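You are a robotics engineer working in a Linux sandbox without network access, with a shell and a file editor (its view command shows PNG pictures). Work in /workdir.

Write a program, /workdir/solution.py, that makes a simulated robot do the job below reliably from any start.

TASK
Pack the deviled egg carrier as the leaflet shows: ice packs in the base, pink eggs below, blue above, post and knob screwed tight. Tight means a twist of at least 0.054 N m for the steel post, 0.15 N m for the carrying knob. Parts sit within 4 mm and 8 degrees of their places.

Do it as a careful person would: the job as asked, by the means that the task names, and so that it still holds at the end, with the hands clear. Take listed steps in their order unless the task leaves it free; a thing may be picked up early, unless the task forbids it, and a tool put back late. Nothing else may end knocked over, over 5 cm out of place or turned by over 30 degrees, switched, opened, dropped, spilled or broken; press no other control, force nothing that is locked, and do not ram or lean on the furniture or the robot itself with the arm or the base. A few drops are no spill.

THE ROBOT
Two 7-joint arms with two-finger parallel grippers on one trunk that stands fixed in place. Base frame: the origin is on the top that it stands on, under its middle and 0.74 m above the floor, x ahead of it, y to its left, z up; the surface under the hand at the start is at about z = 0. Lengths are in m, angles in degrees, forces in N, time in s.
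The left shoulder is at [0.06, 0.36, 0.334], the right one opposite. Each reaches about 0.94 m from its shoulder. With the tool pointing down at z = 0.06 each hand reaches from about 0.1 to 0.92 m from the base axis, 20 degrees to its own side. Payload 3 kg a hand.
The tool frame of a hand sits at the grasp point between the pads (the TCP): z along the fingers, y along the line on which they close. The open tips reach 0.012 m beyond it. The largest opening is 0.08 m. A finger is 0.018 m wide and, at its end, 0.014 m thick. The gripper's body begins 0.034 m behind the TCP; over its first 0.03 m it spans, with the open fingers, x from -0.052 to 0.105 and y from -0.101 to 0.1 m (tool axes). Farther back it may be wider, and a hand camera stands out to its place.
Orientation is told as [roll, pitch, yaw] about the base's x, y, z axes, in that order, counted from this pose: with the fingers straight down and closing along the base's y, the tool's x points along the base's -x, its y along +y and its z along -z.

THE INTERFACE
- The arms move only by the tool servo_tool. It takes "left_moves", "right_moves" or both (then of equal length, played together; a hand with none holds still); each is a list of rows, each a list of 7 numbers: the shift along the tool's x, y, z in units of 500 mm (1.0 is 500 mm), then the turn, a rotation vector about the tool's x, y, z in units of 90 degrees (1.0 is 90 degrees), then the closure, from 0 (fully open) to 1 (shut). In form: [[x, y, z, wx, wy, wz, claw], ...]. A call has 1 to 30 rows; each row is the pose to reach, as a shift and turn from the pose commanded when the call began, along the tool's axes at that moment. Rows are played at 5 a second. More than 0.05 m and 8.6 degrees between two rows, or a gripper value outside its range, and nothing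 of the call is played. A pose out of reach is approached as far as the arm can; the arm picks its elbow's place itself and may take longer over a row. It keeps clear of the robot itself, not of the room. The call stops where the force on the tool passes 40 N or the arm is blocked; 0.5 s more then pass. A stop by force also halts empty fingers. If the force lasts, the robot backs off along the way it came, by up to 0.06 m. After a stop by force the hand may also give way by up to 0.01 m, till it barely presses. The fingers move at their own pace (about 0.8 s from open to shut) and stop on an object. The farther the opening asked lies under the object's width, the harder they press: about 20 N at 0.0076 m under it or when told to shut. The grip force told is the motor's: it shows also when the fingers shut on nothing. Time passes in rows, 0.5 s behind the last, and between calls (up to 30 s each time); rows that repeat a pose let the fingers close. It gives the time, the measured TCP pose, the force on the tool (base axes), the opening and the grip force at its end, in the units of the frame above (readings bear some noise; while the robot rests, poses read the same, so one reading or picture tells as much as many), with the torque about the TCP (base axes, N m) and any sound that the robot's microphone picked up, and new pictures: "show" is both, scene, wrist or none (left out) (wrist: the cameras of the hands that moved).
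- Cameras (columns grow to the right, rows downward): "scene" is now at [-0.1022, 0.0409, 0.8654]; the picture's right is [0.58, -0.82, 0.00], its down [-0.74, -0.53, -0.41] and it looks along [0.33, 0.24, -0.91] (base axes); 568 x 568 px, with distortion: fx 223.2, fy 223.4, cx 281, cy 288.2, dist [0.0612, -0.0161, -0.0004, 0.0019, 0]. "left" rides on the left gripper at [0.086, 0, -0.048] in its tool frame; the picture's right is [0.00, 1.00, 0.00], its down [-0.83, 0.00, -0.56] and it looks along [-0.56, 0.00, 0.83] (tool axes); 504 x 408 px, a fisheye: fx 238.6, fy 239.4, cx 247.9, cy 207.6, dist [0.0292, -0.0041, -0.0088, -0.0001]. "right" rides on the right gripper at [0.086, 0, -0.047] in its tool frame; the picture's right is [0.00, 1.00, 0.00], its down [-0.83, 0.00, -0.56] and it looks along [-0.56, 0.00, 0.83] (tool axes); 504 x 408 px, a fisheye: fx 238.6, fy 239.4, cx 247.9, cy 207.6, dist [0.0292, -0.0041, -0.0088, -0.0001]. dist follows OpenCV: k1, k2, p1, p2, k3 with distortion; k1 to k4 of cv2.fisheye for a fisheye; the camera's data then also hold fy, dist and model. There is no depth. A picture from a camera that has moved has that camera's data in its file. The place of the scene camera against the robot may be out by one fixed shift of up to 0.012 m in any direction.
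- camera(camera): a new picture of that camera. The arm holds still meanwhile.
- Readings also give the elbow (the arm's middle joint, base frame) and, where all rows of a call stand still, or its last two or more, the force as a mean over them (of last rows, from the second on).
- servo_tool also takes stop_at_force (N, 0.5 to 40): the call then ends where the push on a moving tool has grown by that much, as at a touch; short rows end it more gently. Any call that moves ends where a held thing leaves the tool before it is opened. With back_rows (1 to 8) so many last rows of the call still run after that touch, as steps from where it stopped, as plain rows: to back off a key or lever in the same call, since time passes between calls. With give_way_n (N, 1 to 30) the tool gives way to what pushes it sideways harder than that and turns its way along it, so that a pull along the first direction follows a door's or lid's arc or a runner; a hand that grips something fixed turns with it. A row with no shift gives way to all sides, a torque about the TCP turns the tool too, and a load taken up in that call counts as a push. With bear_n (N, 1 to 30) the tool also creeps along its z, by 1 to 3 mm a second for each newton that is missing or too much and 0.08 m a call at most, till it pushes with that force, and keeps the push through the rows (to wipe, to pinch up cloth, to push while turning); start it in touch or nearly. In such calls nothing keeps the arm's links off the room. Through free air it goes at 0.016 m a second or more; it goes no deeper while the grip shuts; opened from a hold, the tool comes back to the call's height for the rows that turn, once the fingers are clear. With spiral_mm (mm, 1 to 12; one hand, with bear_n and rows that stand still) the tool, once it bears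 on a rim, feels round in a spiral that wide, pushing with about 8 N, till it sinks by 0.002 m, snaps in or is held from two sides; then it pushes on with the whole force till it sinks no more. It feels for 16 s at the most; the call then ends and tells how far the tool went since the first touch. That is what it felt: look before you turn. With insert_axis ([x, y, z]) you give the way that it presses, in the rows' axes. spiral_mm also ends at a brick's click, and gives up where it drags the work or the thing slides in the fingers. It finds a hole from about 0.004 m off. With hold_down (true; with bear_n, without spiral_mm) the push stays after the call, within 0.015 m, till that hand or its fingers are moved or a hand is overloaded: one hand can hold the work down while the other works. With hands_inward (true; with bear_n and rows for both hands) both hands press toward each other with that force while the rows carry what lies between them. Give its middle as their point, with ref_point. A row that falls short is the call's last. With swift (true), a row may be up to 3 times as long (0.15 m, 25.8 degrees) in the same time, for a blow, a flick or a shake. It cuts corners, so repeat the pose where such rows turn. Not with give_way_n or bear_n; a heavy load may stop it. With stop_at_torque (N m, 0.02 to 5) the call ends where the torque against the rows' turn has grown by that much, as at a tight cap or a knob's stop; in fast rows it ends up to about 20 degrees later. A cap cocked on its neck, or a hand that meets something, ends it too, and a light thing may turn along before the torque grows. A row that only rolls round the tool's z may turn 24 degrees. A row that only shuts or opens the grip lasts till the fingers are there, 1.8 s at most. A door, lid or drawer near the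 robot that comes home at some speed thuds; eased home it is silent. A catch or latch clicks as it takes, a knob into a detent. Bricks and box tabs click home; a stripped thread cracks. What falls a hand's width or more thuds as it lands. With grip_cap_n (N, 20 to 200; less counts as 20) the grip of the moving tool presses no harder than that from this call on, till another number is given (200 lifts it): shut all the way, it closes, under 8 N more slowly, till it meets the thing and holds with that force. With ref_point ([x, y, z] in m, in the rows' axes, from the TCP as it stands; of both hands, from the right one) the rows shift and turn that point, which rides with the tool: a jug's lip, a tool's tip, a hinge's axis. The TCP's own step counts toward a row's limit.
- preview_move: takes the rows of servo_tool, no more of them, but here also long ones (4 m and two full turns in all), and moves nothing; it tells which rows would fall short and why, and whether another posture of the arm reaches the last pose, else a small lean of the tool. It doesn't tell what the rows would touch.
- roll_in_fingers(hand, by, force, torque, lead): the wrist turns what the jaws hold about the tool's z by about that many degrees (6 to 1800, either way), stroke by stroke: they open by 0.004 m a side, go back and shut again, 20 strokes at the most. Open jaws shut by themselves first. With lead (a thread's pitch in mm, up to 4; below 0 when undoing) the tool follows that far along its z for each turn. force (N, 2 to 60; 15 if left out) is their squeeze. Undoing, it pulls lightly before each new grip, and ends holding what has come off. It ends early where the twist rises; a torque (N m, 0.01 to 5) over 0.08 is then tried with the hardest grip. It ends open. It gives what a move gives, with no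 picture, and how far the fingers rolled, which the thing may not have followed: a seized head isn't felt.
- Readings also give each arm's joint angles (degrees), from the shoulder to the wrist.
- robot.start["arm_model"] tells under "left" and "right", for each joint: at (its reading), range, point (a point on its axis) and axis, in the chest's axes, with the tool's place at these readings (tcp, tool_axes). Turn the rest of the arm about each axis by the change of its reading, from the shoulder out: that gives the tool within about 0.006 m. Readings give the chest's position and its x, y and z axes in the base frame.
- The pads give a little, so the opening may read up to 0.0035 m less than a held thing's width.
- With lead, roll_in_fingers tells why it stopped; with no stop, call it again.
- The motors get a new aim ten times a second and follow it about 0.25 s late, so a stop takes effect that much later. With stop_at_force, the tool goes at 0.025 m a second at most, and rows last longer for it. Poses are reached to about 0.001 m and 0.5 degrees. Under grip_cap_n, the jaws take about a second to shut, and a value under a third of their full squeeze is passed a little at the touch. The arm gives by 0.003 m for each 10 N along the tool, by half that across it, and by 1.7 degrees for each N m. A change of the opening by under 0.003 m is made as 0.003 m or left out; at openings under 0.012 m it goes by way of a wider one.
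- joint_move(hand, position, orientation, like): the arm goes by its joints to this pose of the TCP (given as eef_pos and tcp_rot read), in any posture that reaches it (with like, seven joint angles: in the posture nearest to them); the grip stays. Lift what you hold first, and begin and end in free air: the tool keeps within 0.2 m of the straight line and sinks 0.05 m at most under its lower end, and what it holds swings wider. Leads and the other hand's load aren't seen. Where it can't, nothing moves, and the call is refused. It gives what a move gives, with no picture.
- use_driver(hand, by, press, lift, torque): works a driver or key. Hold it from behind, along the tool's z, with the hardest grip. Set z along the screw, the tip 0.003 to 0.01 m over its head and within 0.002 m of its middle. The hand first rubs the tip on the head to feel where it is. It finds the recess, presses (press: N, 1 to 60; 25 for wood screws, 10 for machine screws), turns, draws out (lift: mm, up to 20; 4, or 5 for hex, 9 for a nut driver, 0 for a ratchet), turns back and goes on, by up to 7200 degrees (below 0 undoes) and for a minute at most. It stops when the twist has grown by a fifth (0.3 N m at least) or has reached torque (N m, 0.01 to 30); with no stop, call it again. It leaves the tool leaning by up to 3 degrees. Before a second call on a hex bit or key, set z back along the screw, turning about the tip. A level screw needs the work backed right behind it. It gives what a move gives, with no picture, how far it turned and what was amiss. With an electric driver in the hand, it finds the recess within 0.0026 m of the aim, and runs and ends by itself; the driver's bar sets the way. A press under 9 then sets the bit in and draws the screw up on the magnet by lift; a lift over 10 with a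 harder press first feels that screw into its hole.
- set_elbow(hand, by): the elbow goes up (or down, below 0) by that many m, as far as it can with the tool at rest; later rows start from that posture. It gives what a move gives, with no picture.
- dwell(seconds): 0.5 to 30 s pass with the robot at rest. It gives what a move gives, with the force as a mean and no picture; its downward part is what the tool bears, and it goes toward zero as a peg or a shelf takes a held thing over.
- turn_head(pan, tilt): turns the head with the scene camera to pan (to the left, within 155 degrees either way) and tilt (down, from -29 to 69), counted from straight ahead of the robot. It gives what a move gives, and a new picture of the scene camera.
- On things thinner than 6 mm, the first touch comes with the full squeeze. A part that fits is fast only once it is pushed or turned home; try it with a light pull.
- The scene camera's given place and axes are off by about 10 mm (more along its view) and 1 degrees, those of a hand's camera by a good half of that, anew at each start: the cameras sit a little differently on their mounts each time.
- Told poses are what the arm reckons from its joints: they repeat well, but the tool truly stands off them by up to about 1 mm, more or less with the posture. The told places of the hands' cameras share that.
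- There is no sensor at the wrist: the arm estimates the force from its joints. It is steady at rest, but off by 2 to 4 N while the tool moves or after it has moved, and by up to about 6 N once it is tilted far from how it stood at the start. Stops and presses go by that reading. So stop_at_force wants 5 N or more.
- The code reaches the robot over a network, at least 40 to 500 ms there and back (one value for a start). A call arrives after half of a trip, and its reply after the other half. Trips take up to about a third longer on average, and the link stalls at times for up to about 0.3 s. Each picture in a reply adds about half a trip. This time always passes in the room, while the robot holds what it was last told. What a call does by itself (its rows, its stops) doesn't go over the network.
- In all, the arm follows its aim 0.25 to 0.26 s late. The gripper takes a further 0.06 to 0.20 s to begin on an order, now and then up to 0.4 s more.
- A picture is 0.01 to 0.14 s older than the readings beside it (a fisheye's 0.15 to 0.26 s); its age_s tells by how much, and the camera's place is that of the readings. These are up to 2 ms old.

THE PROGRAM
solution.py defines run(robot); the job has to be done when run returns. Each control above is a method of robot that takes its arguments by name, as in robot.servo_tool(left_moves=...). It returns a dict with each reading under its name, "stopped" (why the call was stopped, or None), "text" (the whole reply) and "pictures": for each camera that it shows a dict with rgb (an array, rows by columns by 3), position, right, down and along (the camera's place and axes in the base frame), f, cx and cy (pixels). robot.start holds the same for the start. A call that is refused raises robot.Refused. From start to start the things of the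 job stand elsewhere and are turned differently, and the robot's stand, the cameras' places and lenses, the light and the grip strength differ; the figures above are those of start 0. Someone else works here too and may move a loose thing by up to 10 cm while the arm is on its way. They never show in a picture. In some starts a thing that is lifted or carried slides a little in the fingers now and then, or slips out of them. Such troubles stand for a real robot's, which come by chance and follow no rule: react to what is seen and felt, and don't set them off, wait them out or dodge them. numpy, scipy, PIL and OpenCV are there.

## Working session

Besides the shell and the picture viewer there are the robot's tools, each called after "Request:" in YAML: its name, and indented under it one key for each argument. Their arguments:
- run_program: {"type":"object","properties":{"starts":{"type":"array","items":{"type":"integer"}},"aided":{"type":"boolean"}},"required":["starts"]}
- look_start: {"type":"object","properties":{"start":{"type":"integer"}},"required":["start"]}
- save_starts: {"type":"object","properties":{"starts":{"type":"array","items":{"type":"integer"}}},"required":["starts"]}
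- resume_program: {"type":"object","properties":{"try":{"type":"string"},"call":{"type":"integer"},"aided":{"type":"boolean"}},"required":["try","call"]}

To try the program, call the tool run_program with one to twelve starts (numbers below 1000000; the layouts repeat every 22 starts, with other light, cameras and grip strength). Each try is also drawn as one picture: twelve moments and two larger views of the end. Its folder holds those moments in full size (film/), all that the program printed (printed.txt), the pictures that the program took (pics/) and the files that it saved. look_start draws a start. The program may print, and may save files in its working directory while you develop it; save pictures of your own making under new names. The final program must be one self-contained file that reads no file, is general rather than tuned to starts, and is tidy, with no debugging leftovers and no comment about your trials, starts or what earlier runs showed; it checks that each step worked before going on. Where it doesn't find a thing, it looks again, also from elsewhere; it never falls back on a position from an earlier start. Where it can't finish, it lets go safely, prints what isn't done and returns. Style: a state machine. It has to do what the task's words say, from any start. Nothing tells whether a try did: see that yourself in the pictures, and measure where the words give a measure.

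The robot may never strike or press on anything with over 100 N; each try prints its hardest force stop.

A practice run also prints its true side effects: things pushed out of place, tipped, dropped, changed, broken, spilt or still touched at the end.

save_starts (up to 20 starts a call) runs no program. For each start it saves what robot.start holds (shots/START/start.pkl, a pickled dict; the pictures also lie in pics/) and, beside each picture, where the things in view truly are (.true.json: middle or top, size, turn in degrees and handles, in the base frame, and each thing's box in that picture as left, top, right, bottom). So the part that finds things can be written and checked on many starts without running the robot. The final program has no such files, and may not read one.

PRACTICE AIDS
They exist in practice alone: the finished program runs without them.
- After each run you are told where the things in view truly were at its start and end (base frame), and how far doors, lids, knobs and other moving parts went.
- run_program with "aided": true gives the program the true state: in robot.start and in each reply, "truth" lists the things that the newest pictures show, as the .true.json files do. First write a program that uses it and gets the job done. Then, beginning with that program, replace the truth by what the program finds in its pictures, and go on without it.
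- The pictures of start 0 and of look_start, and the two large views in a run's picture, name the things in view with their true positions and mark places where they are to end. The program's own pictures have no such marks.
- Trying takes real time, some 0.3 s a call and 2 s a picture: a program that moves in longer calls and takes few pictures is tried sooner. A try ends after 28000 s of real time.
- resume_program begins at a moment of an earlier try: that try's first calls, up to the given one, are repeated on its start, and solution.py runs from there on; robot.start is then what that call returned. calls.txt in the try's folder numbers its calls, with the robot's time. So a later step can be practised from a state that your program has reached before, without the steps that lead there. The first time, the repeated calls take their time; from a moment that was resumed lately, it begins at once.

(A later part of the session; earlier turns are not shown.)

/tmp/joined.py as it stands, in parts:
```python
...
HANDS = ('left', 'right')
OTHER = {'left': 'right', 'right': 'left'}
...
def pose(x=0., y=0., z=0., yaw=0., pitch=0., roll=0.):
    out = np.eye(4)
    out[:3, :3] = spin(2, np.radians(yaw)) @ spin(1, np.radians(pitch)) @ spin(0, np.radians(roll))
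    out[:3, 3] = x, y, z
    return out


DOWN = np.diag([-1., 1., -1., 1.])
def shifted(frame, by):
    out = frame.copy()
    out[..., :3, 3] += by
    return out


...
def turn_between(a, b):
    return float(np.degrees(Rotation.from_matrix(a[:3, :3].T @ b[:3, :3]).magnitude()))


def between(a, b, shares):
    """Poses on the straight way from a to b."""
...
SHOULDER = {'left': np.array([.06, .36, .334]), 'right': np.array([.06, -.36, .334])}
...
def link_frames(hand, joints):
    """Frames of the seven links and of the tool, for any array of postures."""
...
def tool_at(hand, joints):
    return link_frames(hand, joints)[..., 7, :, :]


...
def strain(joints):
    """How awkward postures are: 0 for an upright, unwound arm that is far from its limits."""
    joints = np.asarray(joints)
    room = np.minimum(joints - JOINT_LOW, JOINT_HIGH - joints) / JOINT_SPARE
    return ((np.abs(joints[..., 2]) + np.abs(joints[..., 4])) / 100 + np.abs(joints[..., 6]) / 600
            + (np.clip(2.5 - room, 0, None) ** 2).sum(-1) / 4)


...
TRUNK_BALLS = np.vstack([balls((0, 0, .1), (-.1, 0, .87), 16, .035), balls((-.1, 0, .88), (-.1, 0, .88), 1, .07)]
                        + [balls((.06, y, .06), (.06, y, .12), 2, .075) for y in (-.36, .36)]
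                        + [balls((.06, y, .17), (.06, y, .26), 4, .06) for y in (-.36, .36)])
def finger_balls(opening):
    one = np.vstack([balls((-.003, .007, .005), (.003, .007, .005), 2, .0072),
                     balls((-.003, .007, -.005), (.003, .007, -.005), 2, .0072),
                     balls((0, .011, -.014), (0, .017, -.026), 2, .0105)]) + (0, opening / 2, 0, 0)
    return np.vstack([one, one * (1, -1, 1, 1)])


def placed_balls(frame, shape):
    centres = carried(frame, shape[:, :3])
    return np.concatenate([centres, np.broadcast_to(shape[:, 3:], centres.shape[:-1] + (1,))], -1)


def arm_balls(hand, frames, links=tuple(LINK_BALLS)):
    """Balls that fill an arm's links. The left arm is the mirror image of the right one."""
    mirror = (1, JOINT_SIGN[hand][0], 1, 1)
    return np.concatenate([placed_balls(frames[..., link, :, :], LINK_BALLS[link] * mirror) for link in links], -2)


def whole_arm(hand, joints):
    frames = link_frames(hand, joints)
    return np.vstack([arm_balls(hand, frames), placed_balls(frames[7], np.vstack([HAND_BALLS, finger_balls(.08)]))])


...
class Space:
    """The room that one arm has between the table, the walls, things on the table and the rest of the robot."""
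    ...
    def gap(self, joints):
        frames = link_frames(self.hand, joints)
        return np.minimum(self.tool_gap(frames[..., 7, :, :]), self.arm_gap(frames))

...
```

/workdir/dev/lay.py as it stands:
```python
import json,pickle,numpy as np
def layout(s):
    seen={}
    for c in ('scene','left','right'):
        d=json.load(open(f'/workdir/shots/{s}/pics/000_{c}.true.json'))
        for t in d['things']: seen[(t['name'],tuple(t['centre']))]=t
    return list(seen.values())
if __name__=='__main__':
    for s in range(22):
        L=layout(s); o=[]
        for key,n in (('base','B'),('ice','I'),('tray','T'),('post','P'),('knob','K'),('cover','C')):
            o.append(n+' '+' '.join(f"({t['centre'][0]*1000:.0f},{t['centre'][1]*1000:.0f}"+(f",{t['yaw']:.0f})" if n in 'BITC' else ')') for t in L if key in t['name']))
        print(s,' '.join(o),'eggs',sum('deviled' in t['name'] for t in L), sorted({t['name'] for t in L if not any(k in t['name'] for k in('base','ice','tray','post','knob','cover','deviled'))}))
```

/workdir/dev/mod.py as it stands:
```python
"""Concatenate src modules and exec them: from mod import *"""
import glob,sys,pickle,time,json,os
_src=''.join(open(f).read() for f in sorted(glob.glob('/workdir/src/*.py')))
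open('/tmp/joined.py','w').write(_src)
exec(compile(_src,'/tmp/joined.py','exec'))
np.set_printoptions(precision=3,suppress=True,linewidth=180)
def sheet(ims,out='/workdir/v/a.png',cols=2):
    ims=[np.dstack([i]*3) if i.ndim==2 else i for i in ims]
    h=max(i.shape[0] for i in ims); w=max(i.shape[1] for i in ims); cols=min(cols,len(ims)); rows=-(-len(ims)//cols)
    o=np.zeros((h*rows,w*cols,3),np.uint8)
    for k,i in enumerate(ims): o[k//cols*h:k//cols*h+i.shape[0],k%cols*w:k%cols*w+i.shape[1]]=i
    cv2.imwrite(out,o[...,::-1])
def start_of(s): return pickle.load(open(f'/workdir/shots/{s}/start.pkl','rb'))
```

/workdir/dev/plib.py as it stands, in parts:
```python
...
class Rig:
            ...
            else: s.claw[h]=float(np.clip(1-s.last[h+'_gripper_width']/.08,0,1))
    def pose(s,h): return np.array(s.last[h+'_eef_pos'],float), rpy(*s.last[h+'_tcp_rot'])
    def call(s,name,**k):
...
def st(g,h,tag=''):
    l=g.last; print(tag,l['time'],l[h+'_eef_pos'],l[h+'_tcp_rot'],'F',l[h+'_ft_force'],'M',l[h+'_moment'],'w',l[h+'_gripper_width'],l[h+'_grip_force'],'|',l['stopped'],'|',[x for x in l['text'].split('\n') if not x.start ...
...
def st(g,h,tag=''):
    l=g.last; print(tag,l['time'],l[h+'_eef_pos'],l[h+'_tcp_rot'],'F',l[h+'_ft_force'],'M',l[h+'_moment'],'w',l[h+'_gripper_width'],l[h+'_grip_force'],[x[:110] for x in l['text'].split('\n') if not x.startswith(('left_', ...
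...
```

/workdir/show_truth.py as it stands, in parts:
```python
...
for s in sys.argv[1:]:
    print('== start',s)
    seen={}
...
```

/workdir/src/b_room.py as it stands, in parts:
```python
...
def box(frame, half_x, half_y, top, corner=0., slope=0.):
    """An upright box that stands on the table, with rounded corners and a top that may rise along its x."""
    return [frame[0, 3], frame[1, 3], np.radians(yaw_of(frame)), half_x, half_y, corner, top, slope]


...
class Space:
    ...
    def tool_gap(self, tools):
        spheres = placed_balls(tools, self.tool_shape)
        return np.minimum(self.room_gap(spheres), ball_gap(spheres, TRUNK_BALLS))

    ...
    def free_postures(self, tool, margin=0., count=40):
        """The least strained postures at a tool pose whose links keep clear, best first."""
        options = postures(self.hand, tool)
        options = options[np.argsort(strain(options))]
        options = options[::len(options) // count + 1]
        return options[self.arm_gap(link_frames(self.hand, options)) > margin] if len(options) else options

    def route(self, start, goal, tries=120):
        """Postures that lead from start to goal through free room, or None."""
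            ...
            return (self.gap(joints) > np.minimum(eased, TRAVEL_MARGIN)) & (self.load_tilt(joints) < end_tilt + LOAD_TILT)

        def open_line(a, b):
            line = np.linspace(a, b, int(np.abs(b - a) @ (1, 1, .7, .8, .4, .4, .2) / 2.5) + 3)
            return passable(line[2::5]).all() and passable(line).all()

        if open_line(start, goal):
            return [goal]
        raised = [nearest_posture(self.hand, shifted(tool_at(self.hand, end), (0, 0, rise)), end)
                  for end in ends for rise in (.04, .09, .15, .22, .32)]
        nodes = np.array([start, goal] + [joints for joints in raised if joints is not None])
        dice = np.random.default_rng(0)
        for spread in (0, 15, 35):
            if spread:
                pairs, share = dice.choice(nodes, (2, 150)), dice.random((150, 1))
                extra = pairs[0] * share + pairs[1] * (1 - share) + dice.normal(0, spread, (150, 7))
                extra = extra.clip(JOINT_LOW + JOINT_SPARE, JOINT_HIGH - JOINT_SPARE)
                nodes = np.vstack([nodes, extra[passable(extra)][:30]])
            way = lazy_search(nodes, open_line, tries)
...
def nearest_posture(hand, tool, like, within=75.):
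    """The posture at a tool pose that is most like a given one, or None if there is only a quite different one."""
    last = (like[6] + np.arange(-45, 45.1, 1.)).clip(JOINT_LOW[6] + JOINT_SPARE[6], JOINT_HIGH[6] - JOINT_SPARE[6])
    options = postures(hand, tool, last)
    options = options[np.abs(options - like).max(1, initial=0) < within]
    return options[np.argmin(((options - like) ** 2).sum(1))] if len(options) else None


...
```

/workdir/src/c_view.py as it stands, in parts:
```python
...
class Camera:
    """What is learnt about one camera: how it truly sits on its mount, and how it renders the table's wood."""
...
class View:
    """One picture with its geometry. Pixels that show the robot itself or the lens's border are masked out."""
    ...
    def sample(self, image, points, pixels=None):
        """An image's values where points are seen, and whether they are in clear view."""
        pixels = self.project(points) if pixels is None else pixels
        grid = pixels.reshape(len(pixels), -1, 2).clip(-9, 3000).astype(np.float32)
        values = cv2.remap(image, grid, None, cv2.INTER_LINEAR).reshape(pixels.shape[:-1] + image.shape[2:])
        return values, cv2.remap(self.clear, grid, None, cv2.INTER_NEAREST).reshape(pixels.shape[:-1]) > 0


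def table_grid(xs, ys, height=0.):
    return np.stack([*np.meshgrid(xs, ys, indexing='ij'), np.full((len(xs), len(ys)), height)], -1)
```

View /workdir/v/a.png

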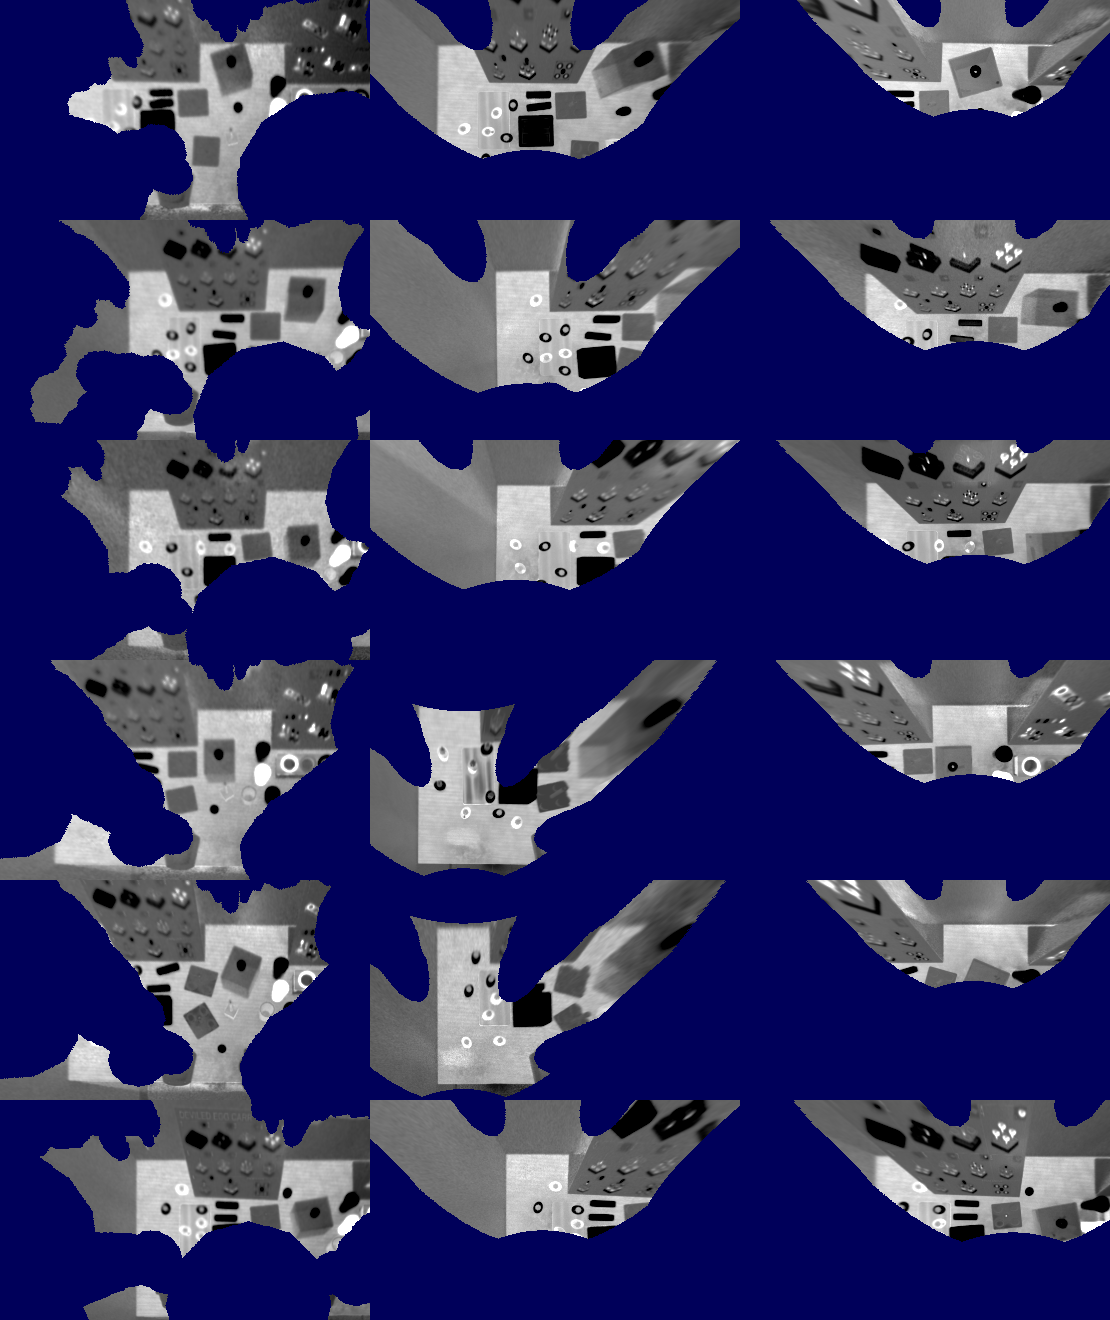

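```bash
cd /workdir && cat >> src/c_view.py <<'E'


def learn_wood(views):
    """Notes for each camera the tint of the table, which is the reddest of the large surfaces that it sees."""
    grid = table_grid(np.arange(.05, .7, .01), np.arange(-.4, .9, .01))
    for camera in {view.camera for view in views}:
        samples = [view.sample(view.tint, grid) for view in views if view.camera is camera]
        tints = np.vstack([tint[seen] for tint, seen in samples] + [np.zeros((1, 3))])
        low, high = np.percentile(tints[:, 0], (65, 90))
        camera.wood = np.median(tints[(tints[:, 0] >= low) & (tints[:, 0] <= high)], 0)


def find_walls(views):
    """The x of the back wall and the y of the left wall: the lines at which the table's wood ends. None if unseen."""
    lines = np.arange(0, 1.1, .003), np.arange(-.6, 1.4, .003)
    support = [np.zeros(len(line)) for line in lines]
    for view in views:
        tint, seen = view.sample(view.tint, table_grid(*lines))
        red = cv2.blur(tint[..., 0] - view.camera.wood[0], (3, 3))
        for axis in (0, 1):
            inner, outer = np.roll(red, 3, axis), np.roll(red, -3, axis)
            wood = seen & (np.abs(red) < .09)
            ends = np.roll(wood, 3, axis) & np.roll(wood, 8, axis) & np.roll(seen, -3, axis) & (inner - outer > .08)
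            beyond = np.roll(wood, -12, axis)
            support[axis] += ((inner - outer).clip(0, .2) / .2 * ends - 2 * beyond).sum(1 - axis)
    support = [np.convolve(counts, np.ones(3) / 3, 'same') for counts in support]
    if min(counts.max() for counts in support) < 12:
        return None
    return np.array([line[np.argmax(counts)] for line, counts in zip(lines, support)])
E
cat > dev/t_wall.py <<'E'
import sys; sys.path.insert(0,'/workdir/dev')
from mod import *
for s in range(22):
    r=start_of(s); B=np.vstack([whole_arm(h,r[h+'_joint angles']) for h in HANDS]+[TRUNK_BALLS])+(0,0,0,.008)
    V=[View(r['pictures'][c],Camera(),B) for c in('scene','left','right')]
    learn_wood(V); W=find_walls(V)
    g=[Space(h,W,[],r[OTHER[h]+'_joint angles']).gap(np.array([r[h+'_joint angles']]))[0] for h in HANDS]
    print(s,W,[find_walls([v]) for v in V],np.array(r['left_eef_pos']),np.array(r['right_eef_pos']),np.array(g))
E
python3 dev/t_wall.py
```

```text
0 [0.726 0.909] [None, array([0.723, 0.909]), None] [0.377 0.441 0.318] [0.563 0.083 0.251] [0.04 0.04]
1 [0.684 0.612] [array([0.696, 0.6  ]), array([0.693, 0.612]), array([0.678, 0.618])] [0.312 0.466 0.325] [0.523 0.073 0.326] [0.034 0.04 ]
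2 [0.708 0.924] [array([0.705, 0.924]), array([0.738, 0.924]), array([0.711, 0.21 ])] [0.349 0.508 0.258] [0.645 0.013 0.263] [ 0.04  -0.021]
3 [0.735 0.906] [None, array([0.702, 0.906]), array([0.741, 0.207])] [0.069 0.78  0.341] [0.516 0.039 0.272] [0.014 0.04 ]
4 [0.72  0.921] [array([0.726, 0.912]), array([0.714, 0.927]), array([0.714, 0.216])] [0.333 0.514 0.285] [0.574 0.071 0.268] [0.04 0.04]
5 [0.75  0.609] [array([0.75, 0.63]), array([0.705, 0.609]), array([0.723, 0.633])] [0.386 0.474 0.262] [0.522 0.001 0.297] [0.022 0.04 ]
6 [0.729 1.014] [None, None, array([0.723, 0.336])] [0.069 0.78  0.245] [0.48  0.068 0.243] [0.04 0.04]
7 [0.723 0.609] [array([0.69, 0.6 ]), array([0.72 , 0.615]), array([0.729, 0.612])] [0.437 0.517 0.351] [0.555 0.072 0.323] [-0.021  0.04 ]
8 [0.756 0.606] [array([0.756, 0.609]), array([0.711, 0.603]), array([0.723, 0.624])] [0.429 0.457 0.351] [0.484 0.033 0.256] [0.036 0.04 ]
9 [0.729 0.612] [array([0.759, 0.615]), array([0.732, 0.612]), None] [0.493 0.483 0.331] [ 0.568 -0.017  0.264] [0.016 0.04 ]
10 [0.714 0.918] [array([0.714, 0.372]), array([0.714, 0.918]), array([0.717, 0.201])] [0.414 0.546 0.352] [0.549 0.111 0.294] [0.04 0.04]
11 [0.726 0.906] [None, array([0.729, 0.906]), array([0.72 , 0.261])] [0.44  0.512 0.337] [0.571 0.044 0.316] [0.04 0.04]
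12 [0.717 0.807] [array([0.738, 0.828]), array([0.717, 0.807]), array([0.717, 0.141])] [0.339 0.51  0.335] [0.476 0.094 0.275] [0.04 0.04]
13 [0.735 0.618] [array([0.744, 0.639]), array([0.729, 0.618]), array([0.729, 0.6  ])] [0.458 0.485 0.351] [0.514 0.042 0.262] [0.02 0.04]
14 [0.72  0.915] [array([0.711, 0.882]), array([0.726, 0.915]), array([0.723, 0.189])] [0.42  0.445 0.351] [0.556 0.067 0.325] [0.04 0.04]
15 [0.699 1.005] [array([0.696, 0.261]), None, array([0.717, 0.282])] [0.069 0.78  0.254] [0.552 0.092 0.307] [0.04 0.04]
16 [0.717 0.912] [None, array([0.717, 0.912]), array([0.519, 0.237])] [0.474 0.497 0.243] [0.55  0.103 0.344] [0.04 0.04]
17 [0.672 0.567] [array([0.672, 0.567]), array([0.666, 0.564]), None] [0.398 0.434 0.257] [ 0.614 -0.013  0.343] [ 0.02  -0.026]
18 [0.726 0.639] [array([0.735, 0.639]), array([0.729, 0.606]), array([ 0.72 , -0.105])] [0.535 0.424 0.346] [0.601 0.003 0.308] [0.04 0.04]
19 [0.72  0.909] [array([0.723, 0.903]), array([0.708, 0.909]), array([0.72 , 0.231])] [0.07  0.779 0.27 ] [0.604 0.079 0.246] [0.016 0.032]
20 [0.723 1.014] [None, None, array([0.726, 0.315])] [0.069 0.78  0.261] [0.526 0.077 0.27 ] [0.04 0.04]
21 [0.645 0.567] [array([0.645, 0.564]), array([0.678, 0.567]), array([ 0.663, -0.162])] [0.47  0.384 0.296] [ 0.471 -0.118  0.341] [0.04 0.04]
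```

```bash
cd /workdir && python3 - <<'E'
s=open('src/b_room.py').read()
s=s.replace("""        raised = [nearest_posture(self.hand, shifted(tool_at(self.hand, end), (0, 0, rise)), end)
                  for end in ends for rise in (.04, .09, .15, .22, .32)]
""","""        escapes = [(0, 0, rise) for rise in (.04, .09, .15, .22, .32)] + [(-.05, 0, .04), (0, -.05, .02)]
        raised = [nearest_posture(self.hand, shifted(tool_at(self.hand, end), by), end) for end in ends for by in escapes]
""")
open('src/b_room.py','w').write(s)
E
cat > src/f_rig.py <<'E'


# ---------------------------------------------------------------------------------------------------------------------
# The robot's controls
# ---------------------------------------------------------------------------------------------------------------------

FULL_OPENING = .08


class Trouble(Exception):
    """A step did not go as planned."""


class Rig:
    """The robot's controls in terms of poses, and its latest readings."""

    def __init__(self, robot):
        self.robot, self.state = robot, dict(robot.start)
        self.cameras = {name: Camera() for name in HANDS + ('scene',)}
        self.asked = {hand: self.opening(hand) for hand in HANDS}
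        self.mounts = {}
        for hand in HANDS:
            picture, frame = robot.start['pictures'][hand], np.eye(4)
            frame[:3] = np.array([picture[key] for key in ('right', 'down', 'along', 'position')]).T
            self.mounts[hand] = np.linalg.inv(self.tool(hand)) @ frame

    def call(self, name, **arguments):
        try:
            reply = getattr(self.robot, name)(**arguments)
        except self.robot.Refused as refusal:
            raise Trouble(f'{name} was refused: {refusal}') from refusal
        self.state.update(reply)
        return reply

    def tool(self, hand):
        roll, pitch, yaw = self.state[hand + '_tcp_rot']
        return pose(*self.state[hand + '_eef_pos'], yaw, pitch, roll) @ DOWN

    def joints(self, hand):
        return np.array(self.state[hand + '_joint angles'], float)

    def opening(self, hand):
        return float(self.state[hand + '_gripper_width'])

    def view_of(self, name, picture):
        parts = [TRUNK_BALLS]
        for hand in HANDS:
            if hand == name:
                parts += [arm_balls(hand, link_frames(hand, self.joints(hand)), (0, 1, 2, 3)),
                          placed_balls(self.tool(hand), finger_balls(self.opening(hand))) - (0, 0, 0, .005)]
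            else:
                parts.append(whole_arm(hand, self.joints(hand)))
        return View(picture, self.cameras[name], np.vstack(parts) + (0, 0, 0, .008))

    def look(self, name):
        return self.view_of(name, self.call('camera', camera=name)['pictures'][name])

    def aim(self, hand, target, heading, lean, distance):
        """The tool pose at which the hand's camera looks at a point."""
        tool = pose(yaw=heading) @ DOWN @ pose(pitch=lean)
        return shifted(tool, target - (tool @ self.mounts[hand] @ (0, 0, distance, 1))[:3])

    def swing(self, hand, goal, splits=3):
        """Goes straight in joint space, in pieces so short that the arm has no cause to seek a way of its own."""
        start = self.joints(hand)
        track = tool_at(hand, np.linspace(start, goal, 13))[:, :3, 3]
        bow = np.linalg.norm(track - np.linspace(track[0], track[-1], 13), axis=1).max()
        if not splits or (bow < .12 and track[:, 2].min() > track[[0, -1], 2].min() - .03):
            tool = tool_at(hand, goal) @ DOWN
            try:
                reply = self.call('joint_move', hand=hand, position=tool[:3, 3].tolist(), like=goal.tolist(),
                                  orientation=Rotation.from_matrix(tool[:3, :3]).as_euler('xyz', True).tolist())
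            except Trouble:
                if not splits:
                    raise
            else:
                if reply['stopped']:
                    raise Trouble(f'the {hand} arm was stopped on its way: {reply["stopped"]}')
                return
        self.swing(hand, (start + goal) / 2, splits - 1)
        self.swing(hand, goal, splits - 1)

    def slide(self, hand, goals, step=.015, opening=None, **options):
        """Moves the tool straight from pose to pose. Tells why it was stopped, if it was."""
        if opening is not None:
            self.asked[hand] = float(np.clip(opening, 0, FULL_OPENING))
        start = last = self.tool(hand)
        rows = []
        for goal in goals:
            count = int(max(np.linalg.norm((goal - last)[:3, 3]) / step, turn_between(last, goal) / 7)) + 1
            for move in np.linalg.inv(start) @ between(last, goal, np.arange(1, count + 1) / count):
                turn = Rotation.from_matrix(move[:3, :3]).as_rotvec()
                rows.append([*(move[:3, 3] / .5).tolist(), *(turn * 2 / np.pi).tolist(),
                             1 - self.asked[hand] / FULL_OPENING])
            last = goal
        return self.call('servo_tool', **{hand + '_moves': rows}, **options)['stopped']

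    def set_opening(self, hand, opening, **options):
        self.slide(hand, [self.tool(hand)], opening=opening, **options)
E
cat > dev/rec.py <<'E'


class Recorder:
    """Development only: logs every call and reply."""
    def __init__(self, robot):
        import time
        self.r, self.start, self.Refused, self.log, self.t0, self.clock = robot, robot.start, robot.Refused, [('start', {}, robot.start)], time.time(), time.time
    def __getattr__(self, name):
        def call(**k):
            try:
                reply = getattr(self.r, name)(**k)
            except self.Refused as e:
                self.log.append((name, k, str(e))); print('   refused', name, str(e)[:150]); raise
            self.log.append((name, k, reply)); return reply
        return call
    def save(self):
        import pickle, time
        pickle.dump(self.log, open('log.pkl', 'wb')); print('calls', len(self.log), 'real', round(self.clock() - self.t0), 'cpu', round(time.process_time()))

_run = run
def run(robot):
    rec = Recorder(robot)
    try:
        _run(rec)
    finally:
        rec.save()
E
cat > dev/s1.py <<'E'


def run(robot):
    rig = Rig(robot)
    V = [rig.view_of(h, robot.start['pictures'][h]) for h in HANDS]
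    learn_wood(V); walls = find_walls(V) - .012
    blanket = [box(pose(.45, .3), .35, 1.2, .14), box(pose(walls[0] - .1, .3), .1, 1.2, .14, slope=1.4)]
    truth = {}
    def note():
        for t in rig.state.get('truth', []): truth[(t['name'], tuple(np.round(t['centre'], 2)))] = t
    def go(hand, tools, boxes):
        space = Space(hand, walls, boxes, rig.joints(OTHER[hand]))
        for tool in tools:
            if space.tool_gap(tool[None])[0] < .01: continue
            Q = space.free_postures(tool, .01)
            if not len(Q): continue
            cost = strain(Q) + np.abs(Q - rig.joints(hand)).max(1) / 200
            q = Q[np.argmin(cost)]
            if strain(q) > 2.2: continue
            way = space.route(rig.joints(hand), q)
            if way is None: print('no route'); continue
            for w in way: rig.swing(hand, w)
            return True
        print('NONE', hand); return False
    def park(hand):
        y = SHOULDER[hand][1] - .03 if hand == 'left' else -.5
        go(hand, [pose(x, y, .6, yaw) @ DOWN for x in (.42, .38) for yaw in (0, -20)], blanket)
    park('right')
    for hand in HANDS:
        far, near = (walls[1] - .22, .2) if hand == 'left' else (-.24, .1)
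        s = 1 if hand == 'left' else -1
        for x, y, turn, lean, d in ((.2, far, 0, 32, .4), (.42, far, -70 * s, 15, .36), (.36, (far + near) / 2, -150 * s, 15, .4), (.2, near, -60 * s, 30, .38), (.42, near, 70 * s, 15, .36), (.5, (far + near) / 2, 0, 0, .36)):
            az = np.degrees(np.arctan2(y - SHOULDER[hand][1], x - .06))
            tools = [rig.aim(hand, np.array([x + dx, y + dy, 0]), az + turn + dt, lean + dl, d + dd) for dx, dy, dt, dl, dd in
                     sorted(itertools.product((0, .05, .1), (0, -.05, -.1), (0, 25, -25, 50, -50), (0, -12, 12), (0, .05)), key=lambda v: v[0] / .05 - v[1] / .05 + abs(v[2]) / 25 + abs(v[3]) / 12 + v[4] / .05)]
            if go(hand, tools, blanket):
                rig.look(hand); note(); print(hand, rig.state['time'], rig.state[hand + '_eef_pos'], rig.state[hand + '_tcp_rot'], rig.state[hand + '_joint angles'])
        boxes = [blanket[1], box(pose(.45, walls[1] - 1.32), .3, .3, .1)] + [box(pose(*t['centre'][:2], 0, t['yaw']), t['size'][0] / 2, t['size'][1] / 2, t['foot_top_z'][1]) for t in truth.values() if 'leaflet' not in t['name']]
        keys = ('base', 'ice', 'tray', 'blue dev', 'pink dev', 'post', 'knob', 'cover')
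        for key in keys if CLOSE else ():
            L = [t for t in truth.values() if key in t['name'] and (t['centre'][1] > walls[1] - .7) == (hand == 'left' if walls[1] > .7 else hand == 'left') and (walls[1] > .7 or hand == 'left') or key in t['name'] and walls[1] < .7 and hand == 'right' and 'dev' not in key]
            if walls[1] < .7 and hand == 'left' and 'dev' not in key: continue
            if not L: continue
            t = max(L, key=lambda t: abs(t['tilt']) + t['centre'][0])
            x, y = t['centre'][:2]; z = t['foot_top_z'][1] - (.024 if key == 'post' else .006)
            az = np.degrees(np.arctan2(y - SHOULDER[hand][1], x - .06))
            tools = [pose(x, y, z, az + dt) @ DOWN @ pose(pitch=l) @ pose(z=-.075) for l in (0, 15, 30) for dt in (0, 40, -40, 90, -90)]
            if go(hand, tools, boxes):
                rig.look(hand); note(); print(' ', key, rig.state['time'], rig.state[hand + '_joint angles'])
        if hand == 'left':
            blanket, keep = boxes, blanket
            park('left'); blanket = keep
        else:
            pass
CLOSE = True
E
cat > dev/mock.py <<'E'
"""A kinematic stand-in for the robot: no pictures, no physics."""
import sys; sys.path.insert(0,'/workdir/dev')
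from mod import *
from lay import layout
class Mock:
    class Refused(Exception): pass
    def __init__(s,n):
        s.start=start_of(n); s.st={k:v for k,v in s.start.items()}; s.st['truth']=layout(n); s.n=0
    def put(s,h,q):
        T=tool_at(h,q)@DOWN; s.st['time']+=1.2+np.abs(np.array(s.st[h+'_joint angles'])-q).max()/45; s.st['time']=round(s.st['time'],1)
        s.st[h+'_joint angles']=np.round(q,1).tolist(); s.st[h+'_eef_pos']=np.round(T[:3,3],4).tolist(); s.st[h+'_tcp_rot']=np.round(Rotation.from_matrix(T[:3,:3]).as_euler('xyz',True),1).tolist()
    def joint_move(s,hand,position,orientation,like): s.put(hand,np.array(like)); s.n+=1; return dict(s.st)
    def camera(s,camera): return dict(s.st)
if __name__=='__main__':
    exec(open(sys.argv[1]).read())
    for n in map(int,sys.argv[2:]):
        t=time.time(); m=Mock(n); print('== start',n); run(m); print('moves',m.n,'cpu',round(time.time()-t,1))
E
python3 dev/mock.py dev/s1.py 0 7 15 17
```

```text
== start 0
left 7.9 [0.1871, 0.646, 0.3135] [0.0, 20.0, 66.2] [-66.3, -27.9, 0.2, 146.8, 0.1, 81.0, 0.0]
left 10.4 [0.3779, 0.6992, 0.2716] [0.0, 15.0, -28.6] [-31.9, -7.1, -10.2, 135.6, -18.3, 57.9, -60.0]
left 13.5 [0.4027, 0.4817, 0.3094] [-0.0, 15.0, -135.3] [-18.2, -39.3, 0.8, 162.4, -9.0, 43.9, -147.0]
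left 17.2 [0.192, 0.1786, 0.2946] [0.0, 30.0, -108.8] [71.1, -44.3, -0.8, 162.2, -18.6, 86.7, -33.0]
left 20.5 [0.3874, 0.1652, 0.2716] [0.0, 15.0, 46.0] [30.2, -22.0, -5.0, 150.7, 14.8, 56.9, 63.0]
left 23.1 [0.3856, 0.4174, 0.25] [0.0, 0.0, 10.1] [-10.2, -33.0, 0.2, 163.5, 0.2, 49.4, 0.0]
  base 24.8 [-16.2, -8.5, 0.0, 169.3, -0.0, 34.2, 0.0]
  ice 26.4 [-8.2, 8.3, -0.0, 153.4, 0.0, 18.3, 0.0]
  tray 28.1 [14.8, -0.5, 0.0, 160.5, 0.0, 20.0, 0.0]
  blue dev 30.2 [-25.9, 4.6, 0.0, 156.1, -0.0, 19.3, 0.0]
  pink dev 31.7 [-37.7, 3.6, -0.0, 155.0, -0.0, 21.4, 0.0]
right 37.3 [0.225, -0.2195, 0.3138] [-0.0, 32.0, 40.6] [40.7, -37.8, -0.2, 154.4, -0.1, 95.4, 0.0]
right 39.9 [0.4193, -0.2876, 0.2717] [0.0, 15.0, 88.4] [13.1, -24.8, 4.0, 153.0, -14.9, 57.4, -63.0]
right 42.9 [0.4188, -0.0546, 0.3095] [-0.0, 15.0, -166.0] [43.3, -17.4, -1.4, 145.0, -11.6, 39.6, -144.0]
right 46.4 [0.1874, 0.1146, 0.3446] [-0.0, 30.0, 133.1] [29.4, 2.2, 55.1, 114.3, -23.8, 86.0, -42.0]
right 49.9 [0.3745, 0.1142, 0.2717] [0.0, 15.0, -18.0] [46.2, 9.9, 6.6, 114.6, 14.9, 61.4, 63.0]
right 52.5 [0.4032, -0.1345, 0.2501] [-0.0, -0.0, 33.4] [33.6, -17.0, -0.3, 150.3, -0.1, 46.7, 0.0]
  post 54.5 [67.7, 1.1, -0.0, 143.1, 0.0, 35.8, 0.0]
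  knob 57.4 [50.6, 18.1, 0.0, 133.7, -0.0, 28.2, 0.0]
  cover 60.5 [41.5, 27.3, 0.0, 104.5, 0.0, 48.3, 0.0]
moves 26 cpu 0.7
== start 7
left 5.8 [0.2323, 0.3853, 0.3137] [-0.0, 32.0, 8.1] [-8.1, -47.4, -0.2, 160.2, -0.2, 99.2, 0.0]
left 8.4 [0.402, 0.4237, 0.2717] [0.0, 15.0, -66.8] [-7.5, -28.5, 3.1, 156.1, -15.1, 58.1, -63.0]
left 11.5 [0.418, 0.3069, 0.3095] [-0.0, 15.0, -163.1] [9.5, -39.7, 1.2, 162.6, -8.8, 44.0, -147.0]
left 14.7 [0.1932, 0.1778, 0.2947] [0.0, 30.0, -108.8] [34.2, -52.9, 34.5, 162.9, 2.2, 82.4, -57.0]
left 18.6 [0.3867, 0.1664, 0.2717] [-0.0, 15.0, 46.0] [30.3, -22.2, -5.2, 150.8, 14.7, 57.0, 63.0]
left 21.2 [0.3855, 0.3089, 0.2502] [0.0, 0.0, -9.0] [9.1, -33.2, -0.2, 163.7, -0.1, 49.6, 0.0]
  blue dev 23.1 [-3.7, -3.1, -0.0, 164.4, -0.0, 18.8, 0.0]
  pink dev 24.8 [18.2, -1.5, 0.0, 160.5, 0.0, 21.0, 0.0]
right 30.4 [0.2242, -0.2185, 0.3139] [0.0, 32.0, 40.6] [40.5, -37.8, 0.1, 154.4, 0.1, 95.4, 0.0]
right 33.0 [0.4182, -0.2876, 0.2719] [0.0, 15.0, 88.4] [13.1, -25.0, 4.1, 153.2, -14.9, 57.4, -63.0]
right 36.0 [0.4191, -0.0558, 0.3096] [0.0, 15.0, -166.0] [43.7, -17.5, -1.9, 145.1, -11.8, 39.6, -144.0]
right 39.5 [0.1865, 0.1136, 0.3447] [0.0, 30.0, 133.1] [27.3, 2.0, 57.3, 114.5, -23.7, 85.9, -42.0]
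right 43.0 [0.3748, 0.1152, 0.2719] [0.0, 15.0, -18.0] [46.7, 10.1, 6.1, 114.4, 14.9, 61.5, 63.0]
right 45.6 [0.4025, -0.1337, 0.2503] [0.0, 0.0, 33.4] [33.2, -17.0, 0.2, 150.3, 0.1, 46.7, 0.0]
  base 47.7 [64.9, 22.7, 0.0, 125.6, -0.0, 31.6, 0.0]
  ice 49.4 [50.8, 37.2, 0.0, 102.5, -0.0, 40.3, 0.0]
  tray 51.4 [40.5, 13.6, 0.0, 139.2, -0.0, 27.2, 0.0]
  post 55.8 [-14.5, -76.2, 73.7, 170.2, 71.7, 79.2, -48.0]
  knob 65.7 [-43.3, 77.1, 89.3, 169.8, -82.9, 91.2, 21.0]
  cover 75.6 [17.0, -15.9, -0.0, 163.0, -0.0, 32.9, 0.0]
moves 30 cpu 1.0
== start 15
left 7.2 [0.1888, 0.7408, 0.3138] [0.0, 20.0, 71.3] [-71.1, -11.7, -0.2, 131.9, -0.0, 79.8, 0.0]
left 9.8 [0.3752, 0.7906, 0.2719] [0.0, 15.0, -21.1] [-28.9, 4.4, -21.1, 122.2, -14.7, 59.4, -63.0]
left 12.9 [0.3972, 0.5352, 0.3097] [-0.0, 15.0, -127.1] [-27.0, -35.6, 1.7, 159.9, -8.6, 42.6, -147.0]
left 16.6 [0.193, 0.1787, 0.295] [0.0, 30.0, -108.8] [71.2, -44.2, -1.1, 162.1, -18.8, 86.7, -33.0]
left 19.9 [0.3864, 0.1656, 0.2719] [0.0, 15.0, 46.0] [30.1, -22.2, -4.8, 150.8, 14.8, 57.0, 63.0]
left 22.5 [0.3876, 0.4545, 0.2502] [0.0, 0.0, 16.0] [-16.0, -30.7, -0.1, 161.9, -0.1, 48.8, 0.0]
  base 25.6 [25.6, -40.9, -86.3, 168.9, -74.1, 42.8, 48.0]
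  ice 28.7 [-26.0, 14.0, 0.0, 144.0, -0.0, 22.1, 0.0]
  tray 30.5 [0.3, 0.1, -0.0, 159.7, 0.0, 20.2, 0.0]
  blue dev 32.6 [-39.2, 15.9, -0.0, 135.6, -0.0, 28.5, 0.0]
  pink dev 34.5 [-53.0, 36.2, -0.0, 102.4, -0.0, 41.4, 0.0]
right 40.9 [0.2245, -0.219, 0.3138] [-0.0, 32.0, 40.6] [40.6, -37.8, -0.0, 154.4, -0.0, 95.4, 0.0]
right 43.5 [0.4187, -0.2878, 0.2717] [-0.0, 15.0, 88.4] [13.1, -24.9, 4.0, 153.2, -14.9, 57.4, -63.0]
right 46.5 [0.4191, -0.0552, 0.3095] [-0.0, 15.0, -166.0] [43.5, -17.4, -1.7, 145.1, -11.7, 39.6, -144.0]
right 50.0 [0.187, 0.1139, 0.3446] [0.0, 30.0, 133.1] [27.7, 2.1, 56.8, 114.5, -23.7, 85.9, -42.0]
right 53.5 [0.3746, 0.1148, 0.2717] [0.0, 15.0, -18.0] [46.5, 10.0, 6.3, 114.5, 14.9, 61.4, 63.0]
right 56.1 [0.4028, -0.1341, 0.2501] [0.0, -0.0, 33.4] [33.4, -17.0, 0.0, 150.3, 0.0, 46.7, 0.0]
  post 58.0 [65.1, 10.9, -0.0, 129.6, 0.0, 39.5, 0.0]
  knob 61.1 [63.5, 24.6, 11.4, 123.4, -8.7, 32.8, 6.0]
  cover 64.0 [54.8, 25.3, 0.0, 107.6, 0.0, 47.0, 0.0]
moves 26 cpu 0.6
== start 17
left 6.1 [0.2318, 0.3255, 0.3135] [-0.0, 32.0, -11.3] [6.5, -47.3, 4.4, 160.1, 1.8, 99.1, -3.0]
left 8.6 [0.4071, 0.3777, 0.2715] [0.0, 15.0, -74.4] [0.1, -28.5, 3.1, 156.1, -15.0, 58.1, -63.0]
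left 11.8 [0.4192, 0.2794, 0.3093] [-0.0, 15.0, -167.4] [5.5, -38.8, 9.9, 161.9, -0.7, 43.0, -153.0]
left 14.5 [0.1925, 0.1784, 0.2945] [0.0, 30.0, -108.8] [8.7, -77.0, 57.3, 161.4, 25.3, 90.5, -84.0]
left 19.9 [0.3871, 0.1657, 0.2715] [-0.0, 15.0, 46.0] [-5.5, -25.0, 29.7, 149.6, 29.6, 62.1, 51.0]
left 22.3 [0.3864, 0.2901, 0.25] [0.0, -0.0, -12.1] [6.9, -32.4, 5.6, 163.0, 4.0, 49.3, -3.0]
  blue dev 24.2 [-0.2, -6.2, -0.0, 167.2, -0.0, 19.0, 0.0]
  pink dev 25.9 [23.5, -1.6, -0.0, 162.3, -0.0, 19.3, 0.0]
right 32.9 [0.2248, -0.2195, 0.3139] [-0.0, 32.0, 40.6] [40.7, -37.8, -0.1, 154.4, -0.1, 95.4, 0.0]
right 35.5 [0.4192, -0.2879, 0.2719] [0.0, 15.0, 88.4] [13.2, -24.8, 4.0, 153.1, -15.0, 57.4, -63.0]
right 38.5 [0.4191, -0.0547, 0.3096] [0.0, 15.0, -166.0] [43.4, -17.4, -1.5, 145.0, -11.7, 39.6, -144.0]
right 42.0 [0.1874, 0.1142, 0.3448] [-0.0, 30.0, 133.1] [27.9, 2.2, 56.6, 114.4, -23.8, 86.0, -42.0]
right 45.5 [0.3743, 0.1144, 0.2719] [-0.0, 15.0, -18.0] [46.4, 9.9, 6.4, 114.6, 14.9, 61.4, 63.0]
right 48.1 [0.4029, -0.1346, 0.2502] [0.0, 0.0, 33.4] [33.5, -17.1, -0.2, 150.3, -0.1, 46.7, 0.0]
  base 50.1 [67.4, 15.1, -0.0, 138.6, 0.0, 26.3, 0.0]
  ice 51.7 [50.6, 26.9, -0.0, 121.2, 0.0, 31.9, 0.0]
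  tray 53.6 [42.0, 6.2, -0.0, 150.7, 0.0, 23.0, 0.0]
  post 56.5 [-24.2, -71.3, 70.9, 169.5, 57.0, 85.5, -45.0]
  knob 67.1 [-34.6, 46.1, 94.0, 168.2, -61.6, 58.5, 42.0]
  cover 78.2 [10.3, -20.1, -0.0, 166.9, 0.0, 33.2, 0.0]
moves 33 cpu 1.0
```

```bash
cd /workdir && sed -i 's/if strain(q) > 2.2: continue/if strain(q) > 1.6: continue/' dev/s1.py && cat src/*.py dev/s1.py dev/rec.py > solution.py
```

```text
(no output)
```

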